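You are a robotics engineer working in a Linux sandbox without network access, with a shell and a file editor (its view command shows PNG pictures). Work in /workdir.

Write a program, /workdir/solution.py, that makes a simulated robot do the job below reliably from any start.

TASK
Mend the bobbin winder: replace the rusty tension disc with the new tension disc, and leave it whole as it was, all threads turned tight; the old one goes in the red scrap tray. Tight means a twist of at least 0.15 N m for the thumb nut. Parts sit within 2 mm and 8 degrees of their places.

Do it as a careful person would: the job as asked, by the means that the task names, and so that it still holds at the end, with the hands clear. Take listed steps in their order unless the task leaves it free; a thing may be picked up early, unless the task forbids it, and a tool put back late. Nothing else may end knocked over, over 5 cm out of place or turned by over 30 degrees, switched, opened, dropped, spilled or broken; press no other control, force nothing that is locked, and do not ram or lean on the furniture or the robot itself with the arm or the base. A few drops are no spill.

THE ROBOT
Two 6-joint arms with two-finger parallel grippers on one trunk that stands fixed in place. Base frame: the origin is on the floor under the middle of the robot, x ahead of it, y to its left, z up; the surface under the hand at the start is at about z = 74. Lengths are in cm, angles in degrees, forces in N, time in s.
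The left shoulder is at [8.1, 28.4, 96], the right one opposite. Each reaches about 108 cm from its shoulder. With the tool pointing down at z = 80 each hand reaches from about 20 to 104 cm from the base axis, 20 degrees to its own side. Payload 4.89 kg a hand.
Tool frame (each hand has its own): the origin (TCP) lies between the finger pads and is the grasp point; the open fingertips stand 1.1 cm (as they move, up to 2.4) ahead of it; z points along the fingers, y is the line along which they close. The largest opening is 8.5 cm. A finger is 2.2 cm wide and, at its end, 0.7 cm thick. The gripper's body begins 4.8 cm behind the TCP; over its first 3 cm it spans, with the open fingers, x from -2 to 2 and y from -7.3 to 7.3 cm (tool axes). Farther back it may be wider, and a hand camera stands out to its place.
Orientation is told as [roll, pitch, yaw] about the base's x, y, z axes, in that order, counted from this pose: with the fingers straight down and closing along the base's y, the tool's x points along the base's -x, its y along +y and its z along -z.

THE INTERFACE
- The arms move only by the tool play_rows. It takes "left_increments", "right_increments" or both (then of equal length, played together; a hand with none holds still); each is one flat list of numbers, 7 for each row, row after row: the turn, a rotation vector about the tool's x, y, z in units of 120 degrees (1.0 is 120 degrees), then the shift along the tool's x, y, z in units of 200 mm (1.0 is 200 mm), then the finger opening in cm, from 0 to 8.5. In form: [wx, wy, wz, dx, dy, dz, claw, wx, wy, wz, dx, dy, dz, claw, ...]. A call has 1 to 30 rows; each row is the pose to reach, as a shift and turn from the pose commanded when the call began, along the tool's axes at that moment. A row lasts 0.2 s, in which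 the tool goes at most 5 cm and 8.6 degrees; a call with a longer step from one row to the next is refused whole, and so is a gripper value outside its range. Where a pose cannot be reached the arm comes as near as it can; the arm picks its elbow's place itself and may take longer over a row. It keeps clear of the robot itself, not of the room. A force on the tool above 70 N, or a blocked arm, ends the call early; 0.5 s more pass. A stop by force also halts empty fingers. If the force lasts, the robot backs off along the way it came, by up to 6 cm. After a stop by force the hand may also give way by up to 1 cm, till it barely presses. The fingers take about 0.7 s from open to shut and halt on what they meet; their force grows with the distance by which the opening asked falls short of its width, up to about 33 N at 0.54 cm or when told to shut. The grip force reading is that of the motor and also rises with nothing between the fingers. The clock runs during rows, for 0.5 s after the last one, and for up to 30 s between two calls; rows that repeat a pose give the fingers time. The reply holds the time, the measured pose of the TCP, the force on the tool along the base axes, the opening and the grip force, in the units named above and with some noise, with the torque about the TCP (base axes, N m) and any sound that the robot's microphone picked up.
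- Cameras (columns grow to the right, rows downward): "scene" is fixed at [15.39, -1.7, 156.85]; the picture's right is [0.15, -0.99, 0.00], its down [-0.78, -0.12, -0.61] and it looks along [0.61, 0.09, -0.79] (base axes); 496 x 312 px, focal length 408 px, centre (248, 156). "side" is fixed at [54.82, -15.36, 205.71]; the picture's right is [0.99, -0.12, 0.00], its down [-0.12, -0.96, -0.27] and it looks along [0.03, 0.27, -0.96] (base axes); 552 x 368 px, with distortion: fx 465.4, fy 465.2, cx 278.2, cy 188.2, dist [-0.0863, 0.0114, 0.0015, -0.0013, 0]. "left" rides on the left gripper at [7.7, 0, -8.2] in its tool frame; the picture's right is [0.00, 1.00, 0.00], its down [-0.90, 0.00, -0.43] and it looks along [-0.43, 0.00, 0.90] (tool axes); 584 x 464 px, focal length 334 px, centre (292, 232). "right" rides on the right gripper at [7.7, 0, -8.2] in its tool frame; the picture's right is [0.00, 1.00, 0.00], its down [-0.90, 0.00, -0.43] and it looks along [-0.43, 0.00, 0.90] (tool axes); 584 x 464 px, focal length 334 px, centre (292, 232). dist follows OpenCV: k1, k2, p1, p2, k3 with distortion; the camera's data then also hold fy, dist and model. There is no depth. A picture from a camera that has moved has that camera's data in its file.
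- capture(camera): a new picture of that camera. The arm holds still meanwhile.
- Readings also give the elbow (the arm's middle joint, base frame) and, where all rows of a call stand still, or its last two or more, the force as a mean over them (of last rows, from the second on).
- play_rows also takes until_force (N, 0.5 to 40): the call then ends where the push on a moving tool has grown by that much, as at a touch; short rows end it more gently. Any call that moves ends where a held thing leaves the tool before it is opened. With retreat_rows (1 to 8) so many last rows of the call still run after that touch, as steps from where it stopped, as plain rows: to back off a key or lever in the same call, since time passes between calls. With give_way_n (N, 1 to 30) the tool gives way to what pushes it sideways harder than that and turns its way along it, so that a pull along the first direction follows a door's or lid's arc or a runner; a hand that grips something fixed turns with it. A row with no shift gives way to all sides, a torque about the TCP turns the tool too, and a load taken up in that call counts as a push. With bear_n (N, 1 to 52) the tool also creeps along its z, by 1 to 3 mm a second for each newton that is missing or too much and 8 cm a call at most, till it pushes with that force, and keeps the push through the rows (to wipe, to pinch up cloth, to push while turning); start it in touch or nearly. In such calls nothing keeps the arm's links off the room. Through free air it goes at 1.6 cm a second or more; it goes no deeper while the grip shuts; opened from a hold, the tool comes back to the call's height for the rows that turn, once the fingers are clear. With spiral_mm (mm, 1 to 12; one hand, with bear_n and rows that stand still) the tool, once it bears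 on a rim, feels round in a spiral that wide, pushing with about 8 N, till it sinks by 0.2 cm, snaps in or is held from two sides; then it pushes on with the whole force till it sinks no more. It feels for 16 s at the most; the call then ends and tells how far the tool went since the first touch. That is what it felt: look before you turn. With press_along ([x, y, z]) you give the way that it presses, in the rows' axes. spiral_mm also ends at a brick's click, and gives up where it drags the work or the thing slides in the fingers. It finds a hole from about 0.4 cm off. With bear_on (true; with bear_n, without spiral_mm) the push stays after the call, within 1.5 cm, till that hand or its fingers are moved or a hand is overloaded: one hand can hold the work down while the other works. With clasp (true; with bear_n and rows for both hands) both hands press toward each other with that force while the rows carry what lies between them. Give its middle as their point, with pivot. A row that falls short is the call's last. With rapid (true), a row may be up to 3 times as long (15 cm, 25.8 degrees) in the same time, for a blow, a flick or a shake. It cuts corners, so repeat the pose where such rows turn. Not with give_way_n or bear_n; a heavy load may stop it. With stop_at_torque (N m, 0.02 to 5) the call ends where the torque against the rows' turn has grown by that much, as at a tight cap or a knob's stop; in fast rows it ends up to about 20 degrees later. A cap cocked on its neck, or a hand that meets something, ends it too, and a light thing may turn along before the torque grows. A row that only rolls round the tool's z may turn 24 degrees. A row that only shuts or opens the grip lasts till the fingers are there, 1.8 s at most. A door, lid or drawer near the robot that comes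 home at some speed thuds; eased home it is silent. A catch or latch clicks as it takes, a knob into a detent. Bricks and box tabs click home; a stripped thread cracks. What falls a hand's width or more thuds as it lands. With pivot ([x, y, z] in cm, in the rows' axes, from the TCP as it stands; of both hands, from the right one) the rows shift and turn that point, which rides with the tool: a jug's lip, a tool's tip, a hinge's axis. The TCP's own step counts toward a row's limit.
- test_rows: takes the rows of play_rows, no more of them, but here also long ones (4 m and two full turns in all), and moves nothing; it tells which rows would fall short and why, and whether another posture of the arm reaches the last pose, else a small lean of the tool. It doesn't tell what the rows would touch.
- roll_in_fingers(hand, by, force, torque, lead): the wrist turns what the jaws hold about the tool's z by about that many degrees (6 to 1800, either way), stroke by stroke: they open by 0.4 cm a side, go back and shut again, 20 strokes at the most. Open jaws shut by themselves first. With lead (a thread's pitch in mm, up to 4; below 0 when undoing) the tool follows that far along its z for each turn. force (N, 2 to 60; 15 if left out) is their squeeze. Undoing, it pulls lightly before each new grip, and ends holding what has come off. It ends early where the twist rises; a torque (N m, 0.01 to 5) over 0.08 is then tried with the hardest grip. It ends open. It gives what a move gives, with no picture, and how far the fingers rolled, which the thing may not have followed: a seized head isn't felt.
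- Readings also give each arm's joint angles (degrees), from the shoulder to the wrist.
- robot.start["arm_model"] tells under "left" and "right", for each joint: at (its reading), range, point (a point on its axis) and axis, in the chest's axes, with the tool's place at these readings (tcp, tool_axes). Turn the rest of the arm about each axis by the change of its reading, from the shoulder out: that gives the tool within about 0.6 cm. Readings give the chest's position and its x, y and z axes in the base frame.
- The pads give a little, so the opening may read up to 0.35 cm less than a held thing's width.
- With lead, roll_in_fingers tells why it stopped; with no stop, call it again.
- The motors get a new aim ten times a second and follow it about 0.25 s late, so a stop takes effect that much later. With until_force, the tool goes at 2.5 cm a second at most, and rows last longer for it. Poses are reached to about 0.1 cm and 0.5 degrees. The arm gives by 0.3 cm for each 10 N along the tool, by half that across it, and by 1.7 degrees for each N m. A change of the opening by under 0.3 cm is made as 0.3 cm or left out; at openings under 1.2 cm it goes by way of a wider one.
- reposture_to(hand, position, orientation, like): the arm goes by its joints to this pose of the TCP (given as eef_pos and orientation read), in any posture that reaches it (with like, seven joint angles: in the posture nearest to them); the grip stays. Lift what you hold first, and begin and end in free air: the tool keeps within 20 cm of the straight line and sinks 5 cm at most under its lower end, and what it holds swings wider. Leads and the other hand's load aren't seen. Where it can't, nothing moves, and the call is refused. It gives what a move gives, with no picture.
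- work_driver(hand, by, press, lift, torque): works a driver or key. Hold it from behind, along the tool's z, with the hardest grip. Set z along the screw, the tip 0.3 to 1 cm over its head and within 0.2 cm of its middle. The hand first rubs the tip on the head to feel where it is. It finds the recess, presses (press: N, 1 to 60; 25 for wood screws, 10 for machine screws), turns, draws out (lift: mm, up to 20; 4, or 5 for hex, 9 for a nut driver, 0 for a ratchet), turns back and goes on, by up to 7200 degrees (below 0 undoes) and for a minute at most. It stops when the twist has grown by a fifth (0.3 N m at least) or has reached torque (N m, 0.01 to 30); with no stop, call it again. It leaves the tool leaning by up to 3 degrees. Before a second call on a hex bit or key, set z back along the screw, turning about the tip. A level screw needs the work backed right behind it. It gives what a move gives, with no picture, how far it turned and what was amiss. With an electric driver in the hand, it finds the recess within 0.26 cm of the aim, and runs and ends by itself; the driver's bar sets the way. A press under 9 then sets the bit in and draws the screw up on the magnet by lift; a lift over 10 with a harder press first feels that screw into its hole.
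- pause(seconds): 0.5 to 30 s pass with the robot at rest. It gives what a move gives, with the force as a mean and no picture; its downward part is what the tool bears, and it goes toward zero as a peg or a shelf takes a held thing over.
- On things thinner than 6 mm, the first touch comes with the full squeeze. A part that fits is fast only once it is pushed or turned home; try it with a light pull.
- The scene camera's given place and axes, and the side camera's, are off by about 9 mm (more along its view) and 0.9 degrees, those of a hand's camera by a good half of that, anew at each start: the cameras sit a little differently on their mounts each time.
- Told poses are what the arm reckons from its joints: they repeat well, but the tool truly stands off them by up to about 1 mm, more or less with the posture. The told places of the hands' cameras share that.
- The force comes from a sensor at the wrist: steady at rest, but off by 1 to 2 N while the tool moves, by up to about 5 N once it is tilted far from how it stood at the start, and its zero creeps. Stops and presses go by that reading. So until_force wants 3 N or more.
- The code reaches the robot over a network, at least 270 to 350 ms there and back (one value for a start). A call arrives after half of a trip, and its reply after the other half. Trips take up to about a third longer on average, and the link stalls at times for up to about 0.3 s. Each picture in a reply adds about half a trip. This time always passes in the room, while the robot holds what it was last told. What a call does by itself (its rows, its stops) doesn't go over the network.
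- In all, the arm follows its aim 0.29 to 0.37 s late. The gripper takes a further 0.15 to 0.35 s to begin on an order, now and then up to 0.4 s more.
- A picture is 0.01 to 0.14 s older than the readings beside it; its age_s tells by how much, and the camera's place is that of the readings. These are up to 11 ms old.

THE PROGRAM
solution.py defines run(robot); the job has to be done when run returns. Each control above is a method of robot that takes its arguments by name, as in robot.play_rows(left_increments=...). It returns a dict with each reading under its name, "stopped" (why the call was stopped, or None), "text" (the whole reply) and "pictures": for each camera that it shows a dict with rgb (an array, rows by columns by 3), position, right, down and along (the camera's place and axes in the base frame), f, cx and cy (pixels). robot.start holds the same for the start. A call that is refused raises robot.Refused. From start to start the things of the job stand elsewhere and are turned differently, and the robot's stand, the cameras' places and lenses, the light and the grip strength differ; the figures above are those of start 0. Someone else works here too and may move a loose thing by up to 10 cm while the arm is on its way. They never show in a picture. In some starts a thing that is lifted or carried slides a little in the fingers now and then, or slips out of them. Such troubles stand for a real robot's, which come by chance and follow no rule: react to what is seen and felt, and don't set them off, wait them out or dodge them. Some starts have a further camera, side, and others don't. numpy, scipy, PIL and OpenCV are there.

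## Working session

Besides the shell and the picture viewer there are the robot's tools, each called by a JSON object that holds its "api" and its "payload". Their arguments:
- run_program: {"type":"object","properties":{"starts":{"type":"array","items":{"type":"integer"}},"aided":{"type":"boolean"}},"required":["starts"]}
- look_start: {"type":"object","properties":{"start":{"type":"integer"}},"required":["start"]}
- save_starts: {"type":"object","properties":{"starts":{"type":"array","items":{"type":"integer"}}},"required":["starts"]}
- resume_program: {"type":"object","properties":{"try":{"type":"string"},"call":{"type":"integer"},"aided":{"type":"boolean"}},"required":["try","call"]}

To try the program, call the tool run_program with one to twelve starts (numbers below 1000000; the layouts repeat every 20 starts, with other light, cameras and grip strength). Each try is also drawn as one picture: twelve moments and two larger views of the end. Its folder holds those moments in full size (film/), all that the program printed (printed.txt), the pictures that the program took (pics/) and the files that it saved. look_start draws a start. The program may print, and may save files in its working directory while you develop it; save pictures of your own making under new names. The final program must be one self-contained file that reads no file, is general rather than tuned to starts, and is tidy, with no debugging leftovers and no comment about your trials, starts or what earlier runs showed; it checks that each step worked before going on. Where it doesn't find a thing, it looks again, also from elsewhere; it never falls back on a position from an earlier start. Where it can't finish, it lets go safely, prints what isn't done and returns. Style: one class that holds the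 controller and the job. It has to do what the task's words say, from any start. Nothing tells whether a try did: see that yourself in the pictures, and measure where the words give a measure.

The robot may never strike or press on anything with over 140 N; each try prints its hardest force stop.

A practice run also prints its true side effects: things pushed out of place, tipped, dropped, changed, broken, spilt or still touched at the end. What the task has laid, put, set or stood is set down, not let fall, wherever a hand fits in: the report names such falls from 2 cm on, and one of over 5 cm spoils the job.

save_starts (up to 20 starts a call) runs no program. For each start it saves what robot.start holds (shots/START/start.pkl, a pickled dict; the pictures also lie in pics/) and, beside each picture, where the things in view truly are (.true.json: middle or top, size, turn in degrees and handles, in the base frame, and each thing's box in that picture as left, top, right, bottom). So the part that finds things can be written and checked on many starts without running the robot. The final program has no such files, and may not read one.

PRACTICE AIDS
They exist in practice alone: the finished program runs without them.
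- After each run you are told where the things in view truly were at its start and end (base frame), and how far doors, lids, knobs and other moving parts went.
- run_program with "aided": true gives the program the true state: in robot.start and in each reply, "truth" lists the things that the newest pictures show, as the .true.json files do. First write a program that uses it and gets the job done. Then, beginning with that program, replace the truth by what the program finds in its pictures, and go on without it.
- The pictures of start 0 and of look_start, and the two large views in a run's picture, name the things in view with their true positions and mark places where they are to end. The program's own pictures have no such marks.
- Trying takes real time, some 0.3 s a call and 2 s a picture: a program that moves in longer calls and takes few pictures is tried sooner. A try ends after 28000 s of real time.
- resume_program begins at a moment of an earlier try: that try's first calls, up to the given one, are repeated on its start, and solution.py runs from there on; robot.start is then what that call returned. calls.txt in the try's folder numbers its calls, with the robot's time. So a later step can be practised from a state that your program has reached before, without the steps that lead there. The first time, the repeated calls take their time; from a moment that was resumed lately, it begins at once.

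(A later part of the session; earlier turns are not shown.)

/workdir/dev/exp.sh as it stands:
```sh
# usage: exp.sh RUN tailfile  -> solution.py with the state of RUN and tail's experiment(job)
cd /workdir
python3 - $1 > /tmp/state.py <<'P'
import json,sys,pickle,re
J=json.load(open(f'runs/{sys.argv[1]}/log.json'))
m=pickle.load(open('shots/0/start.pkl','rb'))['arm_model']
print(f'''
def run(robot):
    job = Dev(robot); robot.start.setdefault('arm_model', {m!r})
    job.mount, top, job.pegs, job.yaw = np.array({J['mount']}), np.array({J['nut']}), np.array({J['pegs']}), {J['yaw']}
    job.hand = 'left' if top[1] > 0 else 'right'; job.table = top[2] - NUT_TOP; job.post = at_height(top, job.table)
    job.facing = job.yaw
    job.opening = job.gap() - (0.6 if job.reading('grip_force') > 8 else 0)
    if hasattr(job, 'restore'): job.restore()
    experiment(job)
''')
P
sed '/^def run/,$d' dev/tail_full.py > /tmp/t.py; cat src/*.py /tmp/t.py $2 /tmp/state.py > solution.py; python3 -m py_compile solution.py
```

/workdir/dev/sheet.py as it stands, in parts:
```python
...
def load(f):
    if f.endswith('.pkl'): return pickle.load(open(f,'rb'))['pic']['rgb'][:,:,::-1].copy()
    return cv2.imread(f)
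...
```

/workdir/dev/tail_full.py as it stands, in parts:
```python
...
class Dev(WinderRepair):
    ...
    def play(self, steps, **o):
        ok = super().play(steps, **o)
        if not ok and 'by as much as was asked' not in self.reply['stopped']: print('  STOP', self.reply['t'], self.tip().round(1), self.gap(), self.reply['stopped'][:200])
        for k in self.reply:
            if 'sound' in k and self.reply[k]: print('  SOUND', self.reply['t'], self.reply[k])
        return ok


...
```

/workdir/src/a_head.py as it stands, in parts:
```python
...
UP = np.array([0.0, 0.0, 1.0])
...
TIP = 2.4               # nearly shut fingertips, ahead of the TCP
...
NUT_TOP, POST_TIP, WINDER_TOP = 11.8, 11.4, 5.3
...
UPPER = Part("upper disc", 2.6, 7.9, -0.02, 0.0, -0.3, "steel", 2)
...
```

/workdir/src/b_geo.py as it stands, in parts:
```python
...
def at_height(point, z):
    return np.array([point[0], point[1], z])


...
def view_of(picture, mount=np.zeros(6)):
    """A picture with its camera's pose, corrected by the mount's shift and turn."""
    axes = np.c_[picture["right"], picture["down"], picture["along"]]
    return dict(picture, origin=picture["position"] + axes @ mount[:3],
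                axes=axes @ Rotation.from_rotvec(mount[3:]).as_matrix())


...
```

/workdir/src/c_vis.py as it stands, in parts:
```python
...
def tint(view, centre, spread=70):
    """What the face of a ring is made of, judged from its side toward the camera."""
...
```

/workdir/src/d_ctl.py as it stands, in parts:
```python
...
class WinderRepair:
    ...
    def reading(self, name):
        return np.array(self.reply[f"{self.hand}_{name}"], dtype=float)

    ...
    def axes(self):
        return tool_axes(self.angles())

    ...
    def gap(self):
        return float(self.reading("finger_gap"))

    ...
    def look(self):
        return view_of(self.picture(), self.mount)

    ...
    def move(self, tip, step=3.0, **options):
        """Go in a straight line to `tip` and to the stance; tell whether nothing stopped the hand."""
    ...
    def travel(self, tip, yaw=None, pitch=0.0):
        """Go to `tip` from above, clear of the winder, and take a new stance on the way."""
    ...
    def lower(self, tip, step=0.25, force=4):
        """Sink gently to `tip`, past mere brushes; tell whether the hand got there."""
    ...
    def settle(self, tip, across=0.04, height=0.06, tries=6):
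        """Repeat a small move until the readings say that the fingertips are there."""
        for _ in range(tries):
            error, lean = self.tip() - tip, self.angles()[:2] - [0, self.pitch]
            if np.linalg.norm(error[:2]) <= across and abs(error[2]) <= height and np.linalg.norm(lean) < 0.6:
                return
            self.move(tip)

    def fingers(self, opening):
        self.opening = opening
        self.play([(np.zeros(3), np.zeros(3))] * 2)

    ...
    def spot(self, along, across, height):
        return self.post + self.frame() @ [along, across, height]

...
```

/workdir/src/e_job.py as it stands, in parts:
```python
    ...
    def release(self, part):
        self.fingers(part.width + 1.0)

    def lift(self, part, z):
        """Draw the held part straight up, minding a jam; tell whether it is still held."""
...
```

```bash
cd /workdir; for d in runs/01[1235]_*; do if grep -q "cling" $d/full.txt 2>/dev/null; then echo "== $d"; grep -B3 -A2 "cling" $d/full.txt | cut -c1-200 | head -14; fi; done | head -70; echo; for d in runs/01[1-7]_*; do [ -f $d/full.txt ] && echo $d $(python3 -c "
import json;print(round(json.load(open('$d/log.json'))['nut'][2]-85.8,2))" 2>/dev/null) $(grep -E "grip upper|cling upper|hold upper" $d/full.txt | head -2 | cut -d' ' -f2,3,6-10 | tr '\n' '|'); done | cut -c6-140
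```

```text
012_start1 -0.02
012_start10 -0.05
012_start11 -0.07
012_start12 -0.02 grip upper -0.04 -0.01 up +0.01 F|grip upper +0.03 +0.02 up -0.03 F|
012_start13 -0.07
012_start2 -0.01 grip upper -0.00 +0.01 up -0.01 F|grip upper +0.04 -0.02 up -0.01 F|
012_start3 -0.05
012_start4 -0.03
012_start5 -0.09
012_start6 -0.06
012_start7 -0.07
012_start8 -0.02
013_start1 -0.02 grip upper -0.03 -0.02 up +0.05 F|grip upper +0.02 -0.03 up +0.02 F|
013_start10 -0.03 grip upper +0.07 -0.02 up +0.01 F|grip upper +0.03 +0.03 up -0.01 F|
013_start11 -0.05 grip upper +0.02 -0.10 up -0.05 F|
013_start13 -0.07 grip upper +0.04 +0.03 up +0.01 F|grip upper +0.01 -0.02 up -0.01 F|
013_start14 -0.01 grip upper +0.02 -0.01 up -0.04 F|grip upper +0.03 +0.03 up -0.01 F|
013_start15 -0.05 grip upper -0.02 +0.06 up +0.08 F|
013_start3 -0.05 grip upper +0.03 -0.04 up -0.02 F|grip upper -0.06 -0.02 up +0.02 F|
013_start4 -0.02 grip upper -0.02 +0.05 up -0.04 F|grip upper +0.01 +0.02 up +0.02 F|
013_start5 -0.08
013_start6 -0.06 grip upper -0.04 -0.05 up +0.08 F|grip upper +0.00 +0.00 up +0.00 F|
013_start7 -0.05 grip upper +0.03 -0.04 up +0.01 F|grip upper -0.01 -0.03 up -0.01 F|
013_start8 -0.03 grip upper +0.03 +0.04 up +0.01 F|grip upper -0.06 +0.01 up -0.08 F|
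015_start16 -0.05
015_start19 -0.04 grip upper +0.03 +0.05 up +0.03 F|grip upper -0.05 -0.01 up +0.02 F|
016_start17 -0.02 grip upper +0.00 -0.01 up -0.00 F|
016_start18 -0.02 grip upper +0.02 -0.01 up +0.03 F|failed cling e +0.00 +0.00 up -0.00|
016_start22 -0.04 grip upper +0.07 +0.03 up -0.03 F|failed cling e +0.00 +0.00 up -0.00|
016_start24 -0.08 grip upper +0.00 +0.01 up +0.01 F|
016_start27 -0.08 grip upper +0.02 -0.01 up -0.03 F|failed cling e +0.00 +0.00 up -0.00|
016_start32 -0.1 grip upper -0.00 -0.05 up -0.02 F|
017_start100 -0.05 grip upper +0.04 +0.01 up +0.01 F|failed cling e +0.00 +0.00 up -0.00|
017_start101 -0.08 grip upper -0.01 -0.03 up -0.02 F|grip upper +0.02 -0.01 up -0.00 F|
017_start102 -0.06 grip upper -0.02 +0.03 up -0.01 F|grip upper -0.04 -0.02 up -0.01 F|
017_start103 -0.08 grip upper -0.02 +0.04 up +0.03 F|failed cling e +0.00 +0.00 up -0.00|
017_start104 -0.02 grip upper +0.04 +0.00 up +0.07 F|grip upper -0.03 +0.00 up -0.01 F|
017_start105 -0.01
017_start106 0.0 grip upper +0.03 +0.02 up +0.04 F|failed cling e +0.00 +0.00 up -0.00|
017_start107 -0.02 grip upper -0.01 -0.04 up -0.02 F|grip upper +0.04 +0.01 up -0.01 F|
017_start108 -0.06 grip upper +0.03 +0.00 up -0.02 F|grip upper -0.01 +0.03 up -0.02 F|
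017_start109 -0.04
017_start111 -0.02 grip upper +0.03 +0.03 up -0.00 F|grip upper +0.02 +0.00 up -0.01 F|
017_start115 -0.08 grip upper +0.01 -0.01 up -0.01 F|grip upper +0.01 -0.12 up -0.03 F|
```

```bash
cd /workdir; for r in 100 103 106; do grep -n "grip upper" runs/017_start$r/full.txt | head -1 | cut -c1-60;  grep -n "threaded felt" runs/017_start$r/full.txt | head -1 | cut -c1-60; done; sed -n '225,250p' runs/017_start106/calls.txt | cut -c1-150; cat dev/x1.py
```

```text
27:563 grip upper disc: e +0.04 +0.01 up +0.01 F [-0. -0.  0
25:539 threaded felt washer: e -0.04 +0.02 up +0.40 F [ 0. -
27:531 grip upper disc: e -0.02 +0.04 up +0.03 F [-1.  1. -1
25:510 threaded felt washer: e -0.04 -0.03 up +0.41 F [-1.  
27:573 grip upper disc: e +0.03 +0.02 up +0.04 F [ 0.  0. -0
25:542 threaded felt washer: e +0.00 +0.03 up +0.46 F [-0.  
225 609.0 s play_rows
226 610.9 s play_rows
227 612.3 s play_rows
228 612.7 s capture
229 616.9 s play_rows
230 618.5 s play_rows
231 620.2 s play_rows
232 621.6 s play_rows
233 622.0 s capture
234 622.5 s capture
235 624.7 s play_rows
236 627.4 s play_rows
237 628.8 s play_rows
238 630.2 s play_rows
239 634.2 s play_rows
240 635.7 s play_rows
241 637.5 s play_rows
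242 640.7 s play_rows
243 641.1 s capture
244 641.6 s capture
245 644.0 s play_rows
246 645.5 s play_rows
247 648.3 s play_rows
248 648.7 s capture
249 650.9 s play_rows
250 654.8 s play_rows
def experiment(job):
    job.snap('begin')
    for dz, sq in ((.1,.6),(.1,.6),(.03,.6),(-.03,.6),(-.1,.6),(.1,.2),(.03,.2),(.2,.6),(.2,.2),(.5,.8),(.5,.4),(-.03,.6),(-.03,.2)):
        tip = job.on_post(SPRING.foot + dz)
        job.travel(at_height(tip, job.nut_top[2] + .3)); job.fingers(2.9)
        job.lower(tip + .15 * UP, .4); job.settle(tip, .05, .025, 5)
        z0, f0 = job.tip()[2] - job.nut_top[2] - SPRING.foot, job.reading('wrist_force')
        job.fingers(1.82 - sq); job.fingers(1.82 - sq)
        z1, f1, g, gf = job.tip()[2] - job.nut_top[2] - SPRING.foot, job.reading('wrist_force'), job.gap(), job.reading('grip_force')
        job.move(job.tip() + 1.2 * UP, step=.3, until_force=15)
        t = [(t['name'][:9], t['centre'][2], t['tilt']) for t in job.robot.capture(camera=job.hand)['truth'] if 'spring' in t['name'] or 'brass' in t['name']]
        print(f"dz {dz} sq {sq} z {z0:.2f}->{z1:.2f} F {f0}->{f1} gap {g} gf {gf} | gap {job.gap()} {t}")
        if job.gap() > 1.6: job.lower(tip + .1 * UP)
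        job.fingers(2.9)
```

```bash
cd /workdir; awk '$2>540 && $2<575' runs/017_start106/calls.txt | tr '\n' ';'; cat > dev/x2.py <<'E'
def experiment(job):
    def zs():
        r = job.robot.capture(camera=job.hand)
        v = view_of(r['pictures'][job.hand], job.mount)
        return tint(v, job.spot(0, 0, UPPER.foot)), [(t['name'][:5], t['centre'][2], t['tilt']) for t in r.get('truth') or [] if 'centre' in t and np.linalg.norm((t['centre'] - job.post)[:2]) < 1]
    for dz in (-.02, -.02, -.02, -.1, -.1, -.1, -.16, -.16, -.16, -.22, -.22, .04, .04):
        tip = job.spot(0, 0, UPPER.foot + dz)
        job.travel(at_height(tip, job.table + 11)); job.release(UPPER)
        job.lower(tip + .15 * UP, .4); job.settle(tip, .05, .025, 8)
        z0, f0 = job.tip()[2] - job.table - UPPER.foot, job.reading('wrist_force')
        job.fingers(2.0)
        z1, f1, g, gf = job.tip()[2] - job.table - UPPER.foot, job.reading('wrist_force'), job.gap(), job.reading('grip_force')
        job.lift(UPPER, job.table + POST_TIP - 0.8)
        print(f"dz {dz} z {z0:.2f}->{z1:.2f} dF {(f1-f0).round(1)} gap {g} gf {gf} | {job.gap()} {zs()}")
        if job.gap() > 2.4: job.lower(tip + .1 * UP)
        job.release(UPPER)
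E
sh dev/exp.sh 017_start106 dev/x2.py
```

```text
185 540.3 s play_rows;186 542.0 s play_rows;187 543.8 s play_rows;188 545.2 s play_rows;189 545.6 s capture;190 546.1 s capture;191 548.3 s play_rows;192 550.8 s play_rows;193 552.2 s play_rows;194 554.0 s play_rows;195 555.4 s play_rows;196 559.1 s play_rows;197 560.5 s play_rows;198 562.0 s play_rows;199 563.4 s play_rows;200 564.9 s play_rows;201 566.3 s play_rows;202 567.7 s play_rows;203 569.2 s play_rows;204 570.6 s play_rows;205 572.6 s play_rows;
```

{"api": "resume_program", "payload": {"try": "017_start106", "call": 190, "aided": true}}

```text
start 106: the program ran to its end; ended at 820 s after 144 calls; force stops 0; side effects: none; picture: runs/018_start106/film.png
truly, at the start (base frame, cm): tension disc middle [48.6, 5.4, 75.9], turned -135.0 degrees; tension disc middle [73.4, 11.2, 82.0], turned -135.0 degrees; felt washer middle [73.4, 11.2, 82.4], turned -135.0 degrees; brass washer middle [73.4, 11.2, 82.8], turned -135.0 degrees; tension spring middle [73.4, 11.2, 83.7], turned -135.0 degrees; thumb nut middle [73.4, 11.2, 85.1], turned -135.0 degrees; rusty tension disc middle [73.4, 11.2, 81.7], turned -135.0 degrees; red scrap tray top [57.6, -5.4, 74.4], turned -59.0 degrees; scrap tray middle [57.6, -5.4, 75.2], turned -149.0 degrees
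truly, at the end (base frame, cm): tension disc middle [48.6, 5.4, 75.9], turned -135.0 degrees; tension disc middle [73.4, 11.1, 82.0], turned -126.0 degrees; felt washer middle [58.8, 15.6, 75.9], turned -111.0 degrees; brass washer middle [62.1, 19.0, 75.9], turned -127.0 degrees; tension spring middle [65.5, 22.4, 76.4], turned -134.0 degrees; thumb nut middle [69.0, 25.8, 76.4], turned -133.0 degrees; rusty tension disc middle [73.4, 11.1, 81.7], turned -131.0 degrees; red scrap tray top [57.6, -5.4, 74.4], turned -59.0 degrees; scrap tray middle [57.6, -5.4, 75.2], turned -149.0 degrees; winder leaflet middle [88.3, -12.6, 87.3], turned -139.0 degrees
dz -0.02 z -0.02->-0.02 dF [-0.2 -0.1  0.2] gap 2.59 gf 20.6 | 2.59 ('rust', [('tensi', 84.8, 1), ('rusty', 81.8, 180)])
dz -0.02 z -0.06->-0.07 dF [-0.2  0.   0.2] gap 2.59 gf 21.4 | 2.59 ('rust', [('tensi', 84.8, 0), ('rusty', 81.7, 180)])
dz -0.02 z -0.03->-0.03 dF [ 0.   0.1 -0.1] gap 2.59 gf 21.0 | 2.59 ('rust', [('tensi', 84.8, 0), ('rusty', 81.7, 180)])
dz -0.1 z -0.08->-0.09 dF [ 0.1 -0.2  0. ] gap 2.59 gf 21.0 | 2.59 ('rust', [('tensi', 84.8, 0), ('rusty', 81.8, 180)])
dz -0.1 z -0.10->-0.10 dF [ 0.2 -0.1 -0.2] gap 2.59 gf 20.9 | 2.59 ('rust', [('tensi', 84.8, 1), ('rusty', 81.8, 180)])
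dz -0.1 z -0.12->-0.13 dF [-0.3 -0.3  0.5] gap 2.59 gf 21.0 | 2.59 ('rust', [('tensi', 84.9, 0), ('rusty', 81.7, 180)])
dz -0.16 z -0.16->-0.15 dF [0.  0.3 0. ] gap 2.59 gf 20.6 | 2.59 ('rust', [('tensi', 84.9, 1), ('rusty', 81.8, 180)])
dz -0.16 z -0.16->-0.15 dF [ 0.3 -0.3  0. ] gap 2.59 gf 20.7 | 2.59 ('rust', [('tensi', 84.8, 1), ('rusty', 81.7, 180)])
dz -0.16 z -0.18->-0.18 dF [ 0.4  0.2 -0.1] gap 2.59 gf 21.0 | 2.59 ('rust', [('tensi', 85.0, 0), ('rusty', 81.8, 180)])
dz -0.22 z -0.23->-0.22 dF [0.6 0.1 0.9] gap 2.59 gf 20.1 | 2.59 ('rust', [('tensi', 85.0, 0), ('rusty', 81.8, 180)])
dz -0.22 z -0.22->-0.21 dF [-0.7 -0.5  0.6] gap 2.59 gf 21.2 | 2.59 ('rust', [('tensi', 85.0, 1), ('rusty', 81.8, 180)])
dz 0.04 z 0.02->0.03 dF [ 1.2 -0.3 -0.2] gap 2.57 gf 16.4 | 2.57 ('rust', [('tensi', 84.7, 0), ('rusty', 81.8, 180)])
  STOP 817.5 [73.3 11.2 83.2] 2.09 stopped in row 4 (left hand): the held thing left the tool; the commanded pose is now the measured one
dz 0.04 z 0.05->0.32 dF [-0.1  0.7  3.9] gap 1.8 gf 0.3 | 2.09 ('steel', [('tensi', 82.0, 0), ('rusty', 81.7, 180)])
```

```bash
cd /workdir; awk '$2>508 && $2<640' runs/017_start103/calls.txt | awk '{printf "%s:%s%s ", $1,$2, ($4=="capture"?"c":"")}'; sed -i 's/for dz in (.*):/for dz in (-.02, -.02, -.15, -.15, -.02, -.02, -.15, -.15, -.02, -.02, -.1, -.1, 0.02, 0.02):/' dev/x2.py; sh dev/exp.sh 017_start103 dev/x2.py
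```

```text
173:509.5 174:511.3 175:512.7 176:513.0c 177:513.5c 178:515.7 179:517.9 180:519.4 181:521.1 182:522.5 183:526.1 184:527.5 185:528.9 186:531.4 187:534.2 188:534.5c 189:535.0c 190:538.6 191:540.4 192:542.0 193:543.3 194:546.9 195:548.3 196:550.8 197:553.6 198:553.9c 199:554.5c 200:558.0 201:559.7 202:561.3 203:562.6 204:564.1 205:567.7 206:569.1 207:570.5 208:571.9 209:573.3 210:574.7 211:576.1 212:577.5 213:578.9 214:581.4 215:584.2 216:584.5c 217:585.0c 218:588.6 219:590.2 220:592.0 221:593.6 222:595.0 223:598.6 224:600.0 225:601.4 226:602.8 227:604.2 228:605.6 229:607.0 230:608.4 231:611.1 232:613.9 233:614.3c 234:614.8c 235:618.3 236:619.7 237:621.3 238:622.7 239:626.3 240:627.7 241:629.1 242:630.5 243:631.9 244:634.2 245:636.0 246:637.6 247:639.0 
```

{"api": "resume_program", "payload": {"try": "017_start103", "call": 177, "aided": true}}

```text
start 103: the program ran to its end; ended at 834 s after 171 calls; force stops 0; side effects: none; picture: runs/019_start103/film.png
truly, at the start (base frame, cm): tension disc middle [41.5, 5.4, 75.9], turned -135.0 degrees; tension disc middle [66.3, 11.2, 82.0], turned -135.0 degrees; brass washer middle [66.3, 11.2, 82.8], turned -135.0 degrees; tension spring middle [66.3, 11.2, 83.7], turned -135.0 degrees; thumb nut middle [66.3, 11.2, 85.1], turned -135.0 degrees; rusty tension disc middle [66.3, 11.2, 81.7], turned -135.0 degrees; red scrap tray top [52.4, -7.4, 74.4], turned -56.0 degrees; scrap tray middle [52.4, -7.4, 75.2], turned -146.0 degrees; winder leaflet middle [78.7, -9.4, 87.3], turned -142.0 degrees
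truly, at the end (base frame, cm): felt washer middle [66.3, 11.1, 81.4], turned -132.0 degrees; tension disc middle [41.5, 5.4, 75.9], turned -135.0 degrees; tension disc middle [66.3, 11.1, 82.0], turned -137.0 degrees; felt washer middle [55.1, 18.9, 75.9], turned -135.0 degrees; brass washer middle [51.6, 15.6, 75.9], turned -134.0 degrees; thumb nut middle [44.8, 8.8, 76.4], turned -136.0 degrees; rusty tension disc middle [66.3, 11.1, 81.7], turned -137.0 degrees; red scrap tray top [52.4, -7.4, 74.4], turned -56.0 degrees; winder leaflet middle [78.7, -9.4, 87.3], turned -142.0 degrees; scrap tray middle [52.4, -7.4, 75.2], turned -146.0 degrees
dz -0.02 z -0.01->-0.02 dF [ 0.   0.2 -0.3] gap 2.6 gf 21.6 | 2.6 ('rust', [('tensi', 84.7, 1), ('rusty', 81.8, 180)])
dz -0.02 z -0.04->-0.04 dF [0.5 0.3 0.6] gap 2.6 gf 22.0 | 2.6 ('rust', [('tensi', 84.8, 0), ('rusty', 81.8, 180)])
dz -0.15 z -0.14->-0.13 dF [-0.4 -0.1 -0.1] gap 2.6 gf 25.8 | 2.6 ('rust', [('tensi', 84.8, 1), ('rusty', 81.8, 180)])
dz -0.15 z -0.12->-0.12 dF [ 0.1 -0.3  0.1] gap 2.6 gf 22.4 | 2.6 ('rust', [('tensi', 84.9, 1), ('rusty', 81.7, 180)])
dz -0.02 z -0.02->-0.02 dF [ 0.  -0.1  0.3] gap 2.6 gf 22.3 | 2.6 ('steel', [('tensi', 84.8, 0), ('rusty', 84.5, 180)])
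dz -0.02 z -0.02->-0.01 dF [-0.1  0.   0. ] gap 2.6 gf 22.0 | 2.6 ('rust', [('tensi', 84.8, 0), ('rusty', 81.8, 180)])
dz -0.15 z -0.15->-0.17 dF [0.2 0.2 0. ] gap 2.6 gf 22.2 | 2.6 ('steel', [('tensi', 84.9, 0), ('rusty', 84.6, 180)])
dz -0.15 z -0.15->-0.15 dF [-0.4  0.   0. ] gap 2.6 gf 22.3 | 2.6 ('felt', [('felt ', 81.4, 0), ('tensi', 84.9, 1), ('rusty', 84.6, 179)])
dz -0.02 z -0.00->0.00 dF [ 0.6  2.4 -0.1] gap 2.6 gf 22.2 | 2.6 ('felt', [('felt ', 81.4, 0), ('tensi', 84.7, 0), ('rusty', 84.5, 180)])
dz -0.02 z -0.03->-0.03 dF [-0.1 -0.5  0. ] gap 2.6 gf 22.6 | 2.6 ('felt', [('felt ', 81.4, 0), ('tensi', 84.7, 1), ('rusty', 84.4, 179)])
dz -0.1 z -0.10->-0.10 dF [-0.1  0.1 -0.2] gap 2.6 gf 25.6 | 2.6 ('felt', [('felt ', 81.4, 0), ('tensi', 84.8, 0), ('rusty', 84.5, 180)])
dz -0.1 z -0.09->-0.09 dF [ 0.3 -0.4  0.3] gap 2.6 gf 22.0 | 2.6 ('felt', [('felt ', 81.4, 0), ('tensi', 84.8, 0), ('rusty', 84.5, 180)])
dz 0.02 z 0.02->0.02 dF [0.1 0.  0. ] gap 2.6 gf 21.7 | 2.6 ('felt', [('felt ', 81.4, 0), ('tensi', 84.7, 0), ('rusty', 84.4, 180)])
dz 0.02 z -0.00->-0.01 dF [0.3 0.2 0.1] gap 2.6 gf 22.3 | 2.6 ('felt', [('felt ', 81.4, 0), ('tensi', 84.7, 0), ('rusty', 84.4, 180)])
```

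```bash
cd /workdir; tail -2 runs/019_start103/calls.txt; cat > dev/x2.py <<'E'
def experiment(job):
    def zs():
        r = job.robot.capture(camera=job.hand)
        v = view_of(r['pictures'][job.hand], job.mount)
        return tint(v, job.spot(0, 0, UPPER.foot))
    for lift, push in PLAN:
        tip = job.spot(0, 0, UPPER.foot - .1)
        job.travel(at_height(tip, job.table + 9)); job.release(UPPER)
        job.lower(tip + .15 * UP, .4); job.settle(tip, .05, .04, 4)
        job.fingers(2.0)
        f0 = job.reading('wrist_force')[2]
        if lift == 'slow': job.lift(UPPER, job.table + POST_TIP - 0.8)
        if lift == 'creep': job.move(job.tip() + .4 * UP, .03); job.lift(UPPER, job.table + POST_TIP - 0.8)
        if lift == 'fast': job.move(job.spot(0, 0, POST_TIP - .8), 3)
        s = zs()
        job.lower(tip + .1 * UP)
        if push: job.move(tip - .4 * UP, .08, until_force=push)
        print(lift, s, '| then push', push, round(job.tip()[2] - tip[2], 2), round(job.reading('wrist_force')[2] - f0, 1))
        job.release(UPPER)
PLAN = [('slow', 0), ('fast', 0), ('creep', 0), ('fast', 5), ('slow', 5), ('slow', 5), ('slow', 5), ('slow', 5), ('fast', 5), ('fast', 5), ('fast', 5), ('fast', 5), ('creep', 5), ('creep', 5), ('creep', 5), ('creep', 5)]
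E
sh dev/exp.sh 017_start103 dev/x2.py
```

```text
347 831.9 s play_rows
348 833.6 s play_rows
```

{"api": "resume_program", "payload": {"try": "019_start103", "call": 348}}

```text
start 103: the program ran to its end; ended at 1186 s after 191 calls; force stops 0; side effects: none; picture: runs/020_start103/film.png
truly, at the start (base frame, cm): tension disc middle [41.5, 5.4, 75.9], turned -135.0 degrees; tension disc middle [66.3, 11.2, 82.0], turned -135.0 degrees; brass washer middle [66.3, 11.2, 82.8], turned -135.0 degrees; tension spring middle [66.3, 11.2, 83.7], turned -135.0 degrees; thumb nut middle [66.3, 11.2, 85.1], turned -135.0 degrees; rusty tension disc middle [66.3, 11.2, 81.7], turned -135.0 degrees; red scrap tray top [52.4, -7.4, 74.4], turned -56.0 degrees; scrap tray middle [52.4, -7.4, 75.2], turned -146.0 degrees; winder leaflet middle [78.7, -9.4, 87.3], turned -142.0 degrees
truly, at the end (base frame, cm): tension disc middle [41.5, 5.4, 75.9], turned -135.0 degrees; tension disc middle [66.3, 11.1, 82.0], turned -121.0 degrees; felt washer middle [55.1, 18.9, 75.9], turned -135.0 degrees; brass washer middle [51.6, 15.6, 75.9], turned -134.0 degrees; tension spring middle [48.3, 12.2, 76.4], turned -135.0 degrees; thumb nut middle [44.8, 8.8, 76.4], turned -136.0 degrees; rusty tension disc middle [66.3, 11.2, 81.7], turned -134.0 degrees; red scrap tray top [52.4, -7.4, 74.4], turned -56.0 degrees; winder leaflet middle [78.7, -9.4, 87.3], turned -142.0 degrees; scrap tray middle [52.4, -7.4, 75.2], turned -146.0 degrees
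slow rust | then push 0 0.14 0.2
fast rust | then push 0 0.08 -0.1
creep rust | then push 0 0.1 -0.2
fast rust | then push 5 -0.01 0.9
slow rust | then push 5 -0.05 2.3
slow rust | then push 5 -0.01 0.7
slow rust | then push 5 -0.04 0.4
slow rust | then push 5 -0.04 1.0
fast rust | then push 5 -0.06 0.6
fast rust | then push 5 -0.04 1.3
fast rust | then push 5 1.91 0.3
fast rust | then push 5 -0.01 0.6
creep rust | then push 5 -0.04 0.4
creep rust | then push 5 -0.05 0.6
creep rust | then push 5 -0.01 0.7
creep rust | then push 5 0.02 -0.1
```

```bash
cd /workdir; python3 - <<'E'
import json
J=json.load(open('runs/013_start1/log.json')); print([e['truth'] for e in J['log'] if e['truth']][3][:2])
E
cat > dev/x2.py <<'E'
def experiment(job):
    def zs():
        r = job.robot.capture(camera=job.hand)
        v = view_of(r['pictures'][job.hand], job.mount)
        T = [t for t in r.get('truth') or [] if 'centre' in t and np.linalg.norm((t['centre'] - job.post)[:2]) < 1]
        g = lambda n: next((t for t in T if t['name'].startswith(n)), None)
        return tint(v, job.spot(0, 0, UPPER.foot)), g('tension disc'), g('rusty')
    out = []
    for k in range(30):
        twist = 0 if k % 2 == 0 else 12
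        tip = job.spot(0, 0, UPPER.foot - .08)
        job.yaw = job.facing
        job.travel(at_height(tip, job.table + 9)); job.release(UPPER)
        job.lower(tip + .15 * UP, .4); job.settle(tip, .05, .04, 4)
        job.fingers(2.0)
        if twist:
            job.yaw += twist; job.move(tip)
        job.lift(UPPER, job.table + POST_TIP - 0.8)
        s, u, r = zs()
        d = (r['yaw'] - u['yaw'] + 180) % 360 - 180 if u and r else None
        out.append(f"{'T' if twist else '-'} {s} {d}")
        job.yaw += d or 0; job.move(job.tip())
        job.lower(tip + .1 * UP)
        job.release(UPPER)
    print(' | '.join(out))
E
sh dev/exp.sh 017_start103 dev/x2.py
```

```text
[{'name': 'tension disc', 'centre': [48.6, 5.5, 75.9], 'size': [2.6, 2.6, 0.3], 'yaw': -135.0, 'tilt': 180, 'foot_top_z': [75.7, 76.0]}, {'name': 'tension disc', 'centre': [73.4, 11.2, 82.0], 'size': [2.6, 2.6, 0.3], 'yaw': -135.0, 'tilt': 0, 'foot_top_z': [81.9, 82.2]}]
```

{"api": "resume_program", "payload": {"try": "017_start103", "call": 177, "aided": true}}

```text
start 103: the program ran to its end; ended at 1183 s after 377 calls; force stops 0; side effects: none; picture: runs/021_start103/film.png
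truly, at the start (base frame, cm): tension disc middle [41.5, 5.4, 75.9], turned -135.0 degrees; tension disc middle [66.3, 11.2, 82.0], turned -135.0 degrees; brass washer middle [66.3, 11.2, 82.8], turned -135.0 degrees; tension spring middle [66.3, 11.2, 83.7], turned -135.0 degrees; thumb nut middle [66.3, 11.2, 85.1], turned -135.0 degrees; rusty tension disc middle [66.3, 11.2, 81.7], turned -135.0 degrees; red scrap tray top [52.4, -7.4, 74.4], turned -56.0 degrees; scrap tray middle [52.4, -7.4, 75.2], turned -146.0 degrees; winder leaflet middle [78.7, -9.4, 87.3], turned -142.0 degrees
truly, at the end (base frame, cm): tension disc middle [41.5, 5.4, 75.9], turned -135.0 degrees; tension disc middle [66.3, 11.1, 82.0], turned 42.0 degrees; felt washer middle [55.1, 18.9, 75.9], turned -135.0 degrees; brass washer middle [51.6, 15.6, 75.9], turned -134.0 degrees; tension spring middle [48.3, 12.2, 76.4], turned -135.0 degrees; thumb nut middle [44.8, 8.8, 76.4], turned -136.0 degrees; rusty tension disc middle [66.3, 11.1, 81.7], turned 42.0 degrees; red scrap tray top [52.4, -7.4, 74.4], turned -56.0 degrees; winder leaflet middle [78.7, -9.4, 87.3], turned -142.0 degrees; scrap tray middle [52.4, -7.4, 75.2], turned -146.0 degrees
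- rust 0.0 | T steel 0.0 | - felt 0.0 | T steel 0.0 | - rust 0.0 | T rust 0.0 | - steel 0.0 | T felt 0.0 | - felt 0.0 | T steel 0.0 | - felt 0.0 | T felt 0.0 | - felt 0.0 | T felt 0.0 | - steel 0.0 | T steel 0.0 | - felt 0.0 | T felt 0.0 | - felt 0.0 | T felt 0.0 | - felt 0.0 | T felt 0.0 | - felt 0.0 | T felt 0.0 | - felt 0.0 | T steel 0.0 | - steel 0.0 | T felt 0.0 | - felt 0.0 | T steel 0.0
```

```bash
cd /workdir; cat > dev/x2.py <<'E'
def experiment(job):
    def zs():
        r = job.robot.capture(camera=job.hand)
        v = view_of(r['pictures'][job.hand], job.mount)
        T = [t for t in r.get('truth') or [] if 'centre' in t and np.linalg.norm((t['centre'] - job.post)[:2]) < 1]
        g = lambda n: next((t for t in T if t['name'].startswith(n)), None)
        u, r = g('tension disc'), g('rusty')
        return tint(v, job.spot(0, 0, UPPER.foot)), ((r['yaw'] - u['yaw'] + 180) % 360 - 180 if u and r else None)
    out = []
    for k in range(36):
        mode = ['none', 'twist', 'none', 'peel', 'none', 'press'][k % 6]
        tip = job.spot(0, 0, UPPER.foot - .08)
        job.yaw = job.facing
        job.travel(at_height(tip, job.table + 9)); job.release(UPPER)
        job.lower(tip + .15 * UP, .4); job.settle(tip, .05, .04, 4)
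        job.fingers(2.0)
        if mode == 'twist':
            job.yaw += 12; job.move(tip)
        if mode == 'press':
            job.move(tip - .2 * UP); f = job.reading('wrist_force')[2]; job.yaw += 12; job.move(tip - .3 * UP); mode += f'{f:.0f}'
        if mode == 'peel':
            job.pitch = 7; job.move(tip)
            job.move(tip + .5 * UP, .25); job.pitch = 0
        job.lift(UPPER, job.table + POST_TIP - 0.8)
        s, d = zs(); line = f"{mode} {s} {d}"
        if s != 'rust':
            post = ['tilt', 'wait', 'spin'][len([o for o in out if '>' in o]) % 3]
            here = job.tip()
            if post == 'tilt': job.pitch = 13; job.move(here); job.pitch = 0; job.move(here)
            if post == 'wait': job.robot.pause(seconds=15)
            if post == 'spin': job.play([(np.array([0, 0, a]), np.zeros(3)) for a in (23, 0, -23, 0, 23, 0)])
            s, d = zs(); line += f" > {post} {s} {d}"
        out.append(line)
        job.yaw += d or 0; job.move(job.tip())
        job.lower(tip + .1 * UP)
        job.release(UPPER)
    print(' | '.join(out))
E
sh dev/exp.sh 017_start103 dev/x2.py
```

```text
(no output)
```

{"api": "resume_program", "payload": {"try": "017_start103", "call": 177, "aided": true}}

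```text
start 103: the program ran to its end; ended at 1612 s after 558 calls; force stops 0; side effects: none; picture: runs/022_start103/film.png
truly, at the start (base frame, cm): tension disc middle [41.5, 5.4, 75.9], turned -135.0 degrees; tension disc middle [66.3, 11.2, 82.0], turned -135.0 degrees; brass washer middle [66.3, 11.2, 82.8], turned -135.0 degrees; tension spring middle [66.3, 11.2, 83.7], turned -135.0 degrees; thumb nut middle [66.3, 11.2, 85.1], turned -135.0 degrees; rusty tension disc middle [66.3, 11.2, 81.7], turned -135.0 degrees; red scrap tray top [52.4, -7.4, 74.4], turned -56.0 degrees; scrap tray middle [52.4, -7.4, 75.2], turned -146.0 degrees; winder leaflet middle [78.7, -9.4, 87.3], turned -142.0 degrees
truly, at the end (base frame, cm): felt washer middle [66.3, 11.1, 81.4], turned -5.0 degrees; tension disc middle [41.5, 5.4, 75.9], turned -135.0 degrees; tension disc middle [66.3, 11.1, 82.0], turned 42.0 degrees; felt washer middle [55.1, 18.9, 75.9], turned -135.0 degrees; brass washer middle [51.6, 15.6, 75.9], turned -134.0 degrees; tension spring middle [48.3, 12.2, 76.4], turned -135.0 degrees; thumb nut middle [44.8, 8.8, 76.4], turned -136.0 degrees; rusty tension disc middle [66.3, 11.1, 81.7], turned 42.0 degrees; red scrap tray top [52.4, -7.4, 74.4], turned -56.0 degrees; winder leaflet middle [78.7, -9.4, 87.3], turned -142.0 degrees; scrap tray middle [52.4, -7.4, 75.2], turned -146.0 degrees
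none rust 0.0 | twist steel 0.0 > tilt felt 0.0 | none felt 0.0 > wait felt 0.0 | peel felt 0.0 > spin felt 0.0 | none felt 0.0 > tilt felt 0.0 | press4 felt 0.0 > wait felt 0.0 | none felt 0.0 > spin felt 0.0 | twist felt 0.0 > tilt felt 0.0 | none felt 0.0 > wait felt 0.0 | peel felt 0.0 > spin felt 0.0 | none felt 0.0 > tilt felt 0.0 | press4 felt 0.0 > wait felt 0.0 | none steel 0.0 > spin steel 0.0 | twist felt 0.0 > tilt felt 0.0 | none felt 0.0 > wait felt 0.0 | peel felt 0.0 > spin felt 0.0 | none felt 0.0 > tilt felt 0.0 | press4 felt 0.0 > wait felt 0.0 | none felt 0.0 > spin felt 0.0 | twist felt 0.0 > tilt felt 0.0 | none felt 0.0 > wait felt 0.0 | peel felt 0.0 > spin felt 0.0 | none felt 0.0 > tilt felt 0.0 | press6 felt 0.0 > wait felt 0.0 | none felt 0.0 > spin felt 0.0 | twist felt 0.0 > tilt felt 0.0 | none steel 0.0 > wait steel 0.0 | peel felt 0.0 > spin felt 0.0 | none felt 0.0 > tilt felt 0.0 | press3 felt 0.0 > wait felt 0.0 | none felt 0.0 > spin felt 0.0 | twist felt 0.0 > tilt felt 0.0 | none felt 0.0 > wait felt 0.0 | peel felt 0.0 > spin felt 0.0 | none felt 0.0 > tilt felt 0.0 | press1 felt 0.0 > wait felt 0.0
```

```bash
cd /workdir; cat > dev/x2.py <<'E'
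def experiment(job):
    def see():
        return tint(job.look(), job.spot(0, 0, UPPER.foot))[0]
    def grab(dz):
        tip = job.spot(0, 0, UPPER.foot + dz)
        job.yaw = job.facing
        job.travel(at_height(tip, job.table + 9)); job.release(UPPER)
        job.lower(tip + .15 * UP, .4); job.settle(tip, .05, .04, 4)
        job.fingers(2.0)
        return tip
    out = []; n = 0; last = 'r'; run = 0
    for k in range(44):
        tip = grab(-.08); line = ''
        if run >= 2:
            job.yaw += 12; job.move(tip); line = 'T'
        job.lift(UPPER, job.table + POST_TIP - 0.8)
        s = see(); line += s
        run = run + 1 if s == 'r' else 0
        cure = None
        if s != 'r':
            cure = ['deep', 'push', 'drop', 'deeplift', 'pause'][n % 5]; n += 1; line += f'>{cure}'
        job.lower(tip + (1.5 if cure == 'drop' else .1) * UP)
        if cure == 'push': job.move(tip - .6 * UP, .1, until_force=15)
        job.release(UPPER)
        if cure == 'pause': job.robot.pause(seconds=15)
        if cure in ('deep', 'deeplift'):
            t = grab(-.55)
            if cure == 'deeplift': job.move(t + .6 * UP, .3); job.lower(t + .05 * UP)
            job.release(UPPER)
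        out.append(line)
    print(' '.join(out))
E
sh dev/exp.sh 017_start103 dev/x2.py
```

```text
(no output)
```

{"api": "resume_program", "payload": {"try": "017_start103", "call": 177}}

```text
start 103: the program ran to its end; ended at 1677 s after 613 calls; force stops 0; side effects: none; picture: runs/023_start103/film.png
truly, at the start (base frame, cm): tension disc middle [41.5, 5.4, 75.9], turned -135.0 degrees; tension disc middle [66.3, 11.2, 82.0], turned -135.0 degrees; brass washer middle [66.3, 11.2, 82.8], turned -135.0 degrees; tension spring middle [66.3, 11.2, 83.7], turned -135.0 degrees; thumb nut middle [66.3, 11.2, 85.1], turned -135.0 degrees; rusty tension disc middle [66.3, 11.2, 81.7], turned -135.0 degrees; red scrap tray top [52.4, -7.4, 74.4], turned -56.0 degrees; scrap tray middle [52.4, -7.4, 75.2], turned -146.0 degrees; winder leaflet middle [78.7, -9.4, 87.3], turned -142.0 degrees
truly, at the end (base frame, cm): felt washer middle [66.3, 11.1, 81.4], turned -110.0 degrees; tension disc middle [41.5, 5.4, 75.9], turned -135.0 degrees; tension disc middle [66.3, 11.1, 82.0], turned 10.0 degrees; felt washer middle [55.1, 18.9, 75.9], turned -135.0 degrees; brass washer middle [51.6, 15.6, 75.9], turned -134.0 degrees; tension spring middle [48.3, 12.2, 76.4], turned -135.0 degrees; thumb nut middle [44.8, 8.8, 76.4], turned -136.0 degrees; rusty tension disc middle [66.3, 11.1, 81.7], turned -110.0 degrees; red scrap tray top [52.4, -7.4, 74.4], turned -56.0 degrees; winder leaflet middle [78.7, -9.4, 87.3], turned -142.0 degrees; scrap tray middle [52.4, -7.4, 75.2], turned -146.0 degrees
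r r Ts>deep s>push s>drop s>deeplift f>pause f>deep f>push s>drop f>deeplift f>pause f>deep f>push f>drop f>deeplift f>pause f>deep r r Tf>push f>drop f>deeplift s>pause s>deep r s>push s>drop s>deeplift s>pause s>deep r r Tr Tr Tr Tr Tr Tr Tr Tr Tr Tr Tf>push
```

```bash
cd /workdir; cat > dev/x2.py <<'E'
def experiment(job):
    def see():
        r = job.robot.capture(camera=job.hand)
        v = view_of(r['pictures'][job.hand], job.mount)
        T = [t for t in r.get('truth') or [] if 'centre' in t and np.linalg.norm((t['centre'] - job.post)[:2]) < 1]
        g = lambda n: next((t for t in T if t['name'].startswith(n)), None)
        u, r = g('tension disc'), g('rusty')
        return tint(v, job.spot(0, 0, UPPER.foot))[0], ((r['yaw'] - u['yaw'] + 180) % 360 - 180 if u and r else None), u and u['tilt']
    def grab(dz):
        tip = job.spot(0, 0, UPPER.foot + dz)
        job.yaw = job.facing
        job.travel(at_height(tip, job.table + 9)); job.release(UPPER)
        job.lower(tip + .15 * UP, .4); job.settle(tip, .05, .04, 4)
        job.fingers(2.0)
        return tip
    n = 0
    for k in range(26):
        tip = grab(-.08)
        job.move(tip - .12 * UP)
        job.lift(UPPER, job.table + POST_TIP - 0.8)
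        s, d, _ = see(); line = f'{s} {d}'
        if s != 'r':
            th = [10, 14, 18][n % 3]; n += 1
            job.lower(tip + 1.0 * UP); job.settle(tip + UP); f0 = job.reading('wrist_force')
            R = lambda a: np.array([a, 0, 0.])
            job.play([(R(th * q), np.zeros(3)) for q in (.25, .5, .75, 1, 1)], pivot=[0, 0, TIP - .25])
            f1 = job.reading('wrist_force') - f0
            up = job.axes().T @ UP
            job.play([(R(0), up * q) for q in (.3, .6, .9, 1.2)], until_force=12)
            f2 = job.reading('wrist_force') - f0
            job.play([(R(-th * q), np.zeros(3)) for q in (.25, .5, .75, 1, 1)], pivot=[0, 0, TIP - .25])
            job.move(job.spot(0, 0, POST_TIP - .8))
            s, d, tl = see(); line += f' > {th} {s} {d} tilt {tl} F {f1.round(0)} {f2.round(0)} gap {job.gap()}'
        job.yaw += d or 0; job.move(job.tip())
        job.lower(tip + .1 * UP)
        job.release(UPPER)
        print(line)
E
sh dev/exp.sh 017_start103 dev/x2.py
```

```text
(no output)
```

{"api": "resume_program", "payload": {"try": "017_start103", "call": 177, "aided": true}}

```text
start 103: the program ran to its end; ended at 1434 s after 543 calls; force stops 0; side effects: none; picture: runs/024_start103/film.png
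truly, at the start (base frame, cm): tension disc middle [41.5, 5.4, 75.9], turned -135.0 degrees; tension disc middle [66.3, 11.2, 82.0], turned -135.0 degrees; brass washer middle [66.3, 11.2, 82.8], turned -135.0 degrees; tension spring middle [66.3, 11.2, 83.7], turned -135.0 degrees; thumb nut middle [66.3, 11.2, 85.1], turned -135.0 degrees; rusty tension disc middle [66.3, 11.2, 81.7], turned -135.0 degrees; red scrap tray top [52.4, -7.4, 74.4], turned -56.0 degrees; scrap tray middle [52.4, -7.4, 75.2], turned -146.0 degrees; winder leaflet middle [78.7, -9.4, 87.3], turned -142.0 degrees
truly, at the end (base frame, cm): felt washer middle [66.3, 11.1, 81.4], turned -163.0 degrees; tension disc middle [41.5, 5.4, 75.9], turned -135.0 degrees; tension disc middle [66.3, 11.2, 82.0], turned -148.0 degrees; felt washer middle [55.1, 18.9, 75.9], turned -135.0 degrees; brass washer middle [51.6, 15.6, 75.9], turned -134.0 degrees; tension spring middle [48.3, 12.2, 76.4], turned -135.0 degrees; thumb nut middle [44.8, 8.8, 76.4], turned -136.0 degrees; rusty tension disc middle [66.3, 11.2, 81.7], turned -148.0 degrees; red scrap tray top [52.4, -7.4, 74.4], turned -56.0 degrees; winder leaflet middle [78.7, -9.4, 87.3], turned -142.0 degrees; scrap tray middle [52.4, -7.4, 75.2], turned -146.0 degrees
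s 0.0 > 10 f -1.0 tilt 0 F [ 1.  1. -0.] [1. 3. 0.] gap 2.6
s 0.0 > 14 f 0.0 tilt 0 F [2. 1. 0.] [ 2.  1. -2.] gap 2.6
f 0.0 > 18 f 0.0 tilt 2 F [ 1.  3. -1.] [ 2.  3. -2.] gap 2.6
f 0.0 > 10 f 0.0 tilt 1 F [ 2.  0. -1.] [ 0. -1. -1.] gap 2.56
f 0.0 > 14 f 0.0 tilt 0 F [ 2.  3. -1.] [ 2.  3. -3.] gap 2.56
s 0.0 > 18 f 0.0 tilt 3 F [ 0.  1. -0.] [ 3. -1. -3.] gap 2.56
f 0.0 > 10 f 0.0 tilt 0 F [2. 0. 1.] [ 0. -0. -0.] gap 2.56
f 0.0 > 14 f 0.0 tilt 0 F [2. 1. 1.] [ 4.  2. -2.] gap 2.52
f 0.0 > 18 f 0.0 tilt 1 F [ 0.  1. -2.] [ 2.  3. -6.] gap 2.52
f 0.0 > 10 f 0.0 tilt 1 F [ 1.  0. -1.] [ 2.  2. -6.] gap 2.52
s 0.0 > 14 f 0.0 tilt 1 F [2. 1. 0.] [ 4.  3. -2.] gap 2.52
s 0.0 > 18 f 0.0 tilt 2 F [-2.  4.  1.] [ 1.  2. -2.] gap 2.52
f 0.0 > 10 f 0.0 tilt 0 F [ 2. -1. -1.] [ 2. -0. -2.] gap 2.52
f 0.0 > 14 f 0.0 tilt 0 F [3. 2. 0.] [ 3.  3. -2.] gap 2.52
s 0.0 > 18 f 0.0 tilt 1 F [ 2.  2. -1.] [ 3.  3. -5.] gap 2.52
f 0.0 > 10 f 0.0 tilt 1 F [-1. -0. -1.] [-3.  0. -3.] gap 2.52
f 0.0 > 14 f 0.0 tilt 1 F [ 0. -0. -0.] [ 1.  0. -3.] gap 2.52
s 0.0 > 18 f 0.0 tilt 2 F [ 0.  3. -0.] [ 2.  3. -2.] gap 2.52
f 0.0 > 10 f 0.0 tilt 1 F [0. 1. 0.] [ 1.  0. -1.] gap 2.52
f 0.0 > 14 f 0.0 tilt 0 F [ 1. -1.  1.] [ 4. -1. -1.] gap 2.52
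f 0.0 > 18 f 0.0 tilt 2 F [-2.  3. -1.] [ 1.  3. -4.] gap 2.52
f 0.0 > 10 f 0.0 tilt 0 F [ 3.  1. -0.] [ 1. -0. -1.] gap 2.52
f 0.0 > 14 f 0.0 tilt 1 F [ 1. -1. -2.] [ 2. -0. -4.] gap 2.52
f 0.0 > 18 f 0.0 tilt 2 F [ 1.  2. -2.] [ 3.  2. -3.] gap 2.52
f 0.0 > 10 f 0.0 tilt 0 F [ 0.  1. -1.] [-0. -0. -1.] gap 2.52
f 0.0 > 14 f 0.0 tilt 0 F [2. 2. 1.] [ 2.  2. -1.] gap 2.52
```

```bash
cd /workdir; cat > dev/x2.py <<'E'
def experiment(job):
    def see():
        r = job.robot.capture(camera=job.hand)
        v = view_of(r['pictures'][job.hand], job.mount)
        T = [t for t in r.get('truth') or [] if 'centre' in t and np.linalg.norm((t['centre'] - job.post)[:2]) < 1]
        g = lambda n: next((t for t in T if t['name'].startswith(n)), None)
        u, r = g('tension disc'), g('rusty')
        return tint(v, job.spot(0, 0, UPPER.foot))[0], ((r['yaw'] - u['yaw'] + 180) % 360 - 180 if u and r else None), u and u['tilt']
    def grab(dz):
        tip = job.spot(0, 0, UPPER.foot + dz)
        job.yaw = job.facing
        job.travel(at_height(tip, job.table + 9)); job.release(UPPER)
        job.lower(tip + .15 * UP, .4); job.settle(tip, .05, .04, 4)
        job.fingers(2.0)
        return tip
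    R = lambda a: np.array([a, 0, 0.])
    for k, want in enumerate([7, 3, 15, 22, 30, 37, 45, 60, 7, 90, 2, 1, 0, 0, 0, 0, 0, 0]):
        tip = grab(-.08)
        if k: job.move(tip - .12 * UP)
        job.lift(UPPER, job.table + POST_TIP - 0.8)
        s, d, _ = see(); line = f'{s} {d}'
        for F in (5, 10, 16):
          if s != 'r':
            job.lower(tip + 1.0 * UP); job.settle(tip + UP); f0 = job.reading('wrist_force')
            y = job.axes()[:, 1]
            job.play([(R(10 * q), np.zeros(3)) for q in (.5, 1, 1)], pivot=[0, 0, TIP - .25])
            way = job.axes().T @ y * np.sign(job.axes()[:, 2] @ y) * -1
            job.play([(R(0), way * q) for q in np.arange(.05, .6, .05)], until_force=F)
            f2 = job.reading('wrist_force') - f0
            job.move(tip + UP)
            job.move(job.spot(0, 0, POST_TIP - .8))
            s, d, tl = see(); line += f' > {F} {s} {d} F {f2.round(0)} gap {job.gap()}'
        if s == 'r' and d is not None: job.yaw += d - want; job.move(job.tip())
        job.lower(tip + .12 * UP)
        job.release(UPPER)
        print(line)
E
sh dev/exp.sh 017_start103 dev/x2.py
```

```text
(no output)
```

{"api": "resume_program", "payload": {"try": "017_start103", "call": 177, "aided": true}}

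```text
start 103: the program ran to its end; ended at 1061 s after 308 calls; force stops 0; side effects: none; picture: runs/025_start103/film.png
truly, at the start (base frame, cm): tension disc middle [41.5, 5.4, 75.9], turned -135.0 degrees; tension disc middle [66.3, 11.2, 82.0], turned -135.0 degrees; brass washer middle [66.3, 11.2, 82.8], turned -135.0 degrees; tension spring middle [66.3, 11.2, 83.7], turned -135.0 degrees; thumb nut middle [66.3, 11.2, 85.1], turned -135.0 degrees; rusty tension disc middle [66.3, 11.2, 81.7], turned -135.0 degrees; red scrap tray top [52.4, -7.4, 74.4], turned -56.0 degrees; scrap tray middle [52.4, -7.4, 75.2], turned -146.0 degrees; winder leaflet middle [78.7, -9.4, 87.3], turned -142.0 degrees
truly, at the end (base frame, cm): tension disc middle [41.5, 5.4, 75.9], turned -135.0 degrees; tension disc middle [66.3, 11.1, 82.0], turned -121.0 degrees; felt washer middle [55.1, 18.9, 75.9], turned -135.0 degrees; brass washer middle [51.6, 15.6, 75.9], turned -134.0 degrees; tension spring middle [48.3, 12.2, 76.4], turned -135.0 degrees; thumb nut middle [44.8, 8.8, 76.4], turned -136.0 degrees; rusty tension disc middle [66.4, 11.2, 81.7], turned -121.0 degrees; red scrap tray top [52.4, -7.4, 74.4], turned -56.0 degrees; winder leaflet middle [78.7, -9.4, 87.3], turned -142.0 degrees; scrap tray middle [52.4, -7.4, 75.2], turned -146.0 degrees
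r 1.0
r 7.0
r 3.0
r 15.0
r 22.0
r 30.0
r 15.0
r 47.0
r 59.0
r -4.0
r 90.0
r -9.0
f 0.0 > 5 f 0.0 F [-1. -3.  1.] gap 2.6 > 10 f 0.0 F [-2. -4.  0.] gap 2.6 > 16 f 0.0 F [-9. -7.  2.] gap 2.6
f 0.0 > 5 f 0.0 F [-0. -0.  0.] gap 2.56 > 10 f 0.0 F [-1. -4.  0.] gap 2.52 > 16 f 0.0 F [-9. -7.  2.] gap 2.52
r -1.0
r 3.0
f 0.0 > 5 f 0.0 F [-2.  0. -0.] gap 2.52 > 10 f 0.0 F [-3. -4.  0.] gap 2.52 > 16 f 0.0 F [ -6. -10.   1.] gap 2.52
  STOP 1020.4 [66.3 11.1 84.5] 1.85 stopped in row 10 (left hand): the held thing left the tool; the commanded pose is now the measured one
s 0.0 > 5 s 0.0 F [-2. -2.  0.] gap 1.85 > 10 s 0.0 F [-5. -3.  0.] gap 1.85 > 16 s 0.0 F [-6. -3.  1.] gap 1.85
```

```bash
cd /workdir; python3 - <<'E'
s=open('dev/x2.py').read()
s=s.replace("[7, 3, 15, 22, 30, 37, 45, 60, 7, 90, 2, 1, 0, 0, 0, 0, 0, 0]","[0]*14").replace("if k: job.move","job.move").replace(" @ y) * -1"," @ y)")
s=s.replace("            job.move(tip + UP)\n","            up = job.axes().T @ UP; job.play([(R(0), up * q + way * .08) for q in (.2, .4, .6, .8)]); f3 = job.reading('wrist_force') - f0\n            job.move(tip + 1.8 * UP)\n").replace("gap {job.gap()}'","{f3.round(0)} gap {job.gap()}'")
open('dev/x2.py','w').write(s)
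E
sh dev/exp.sh 017_start103 dev/x2.py
```

```text
(no output)
```

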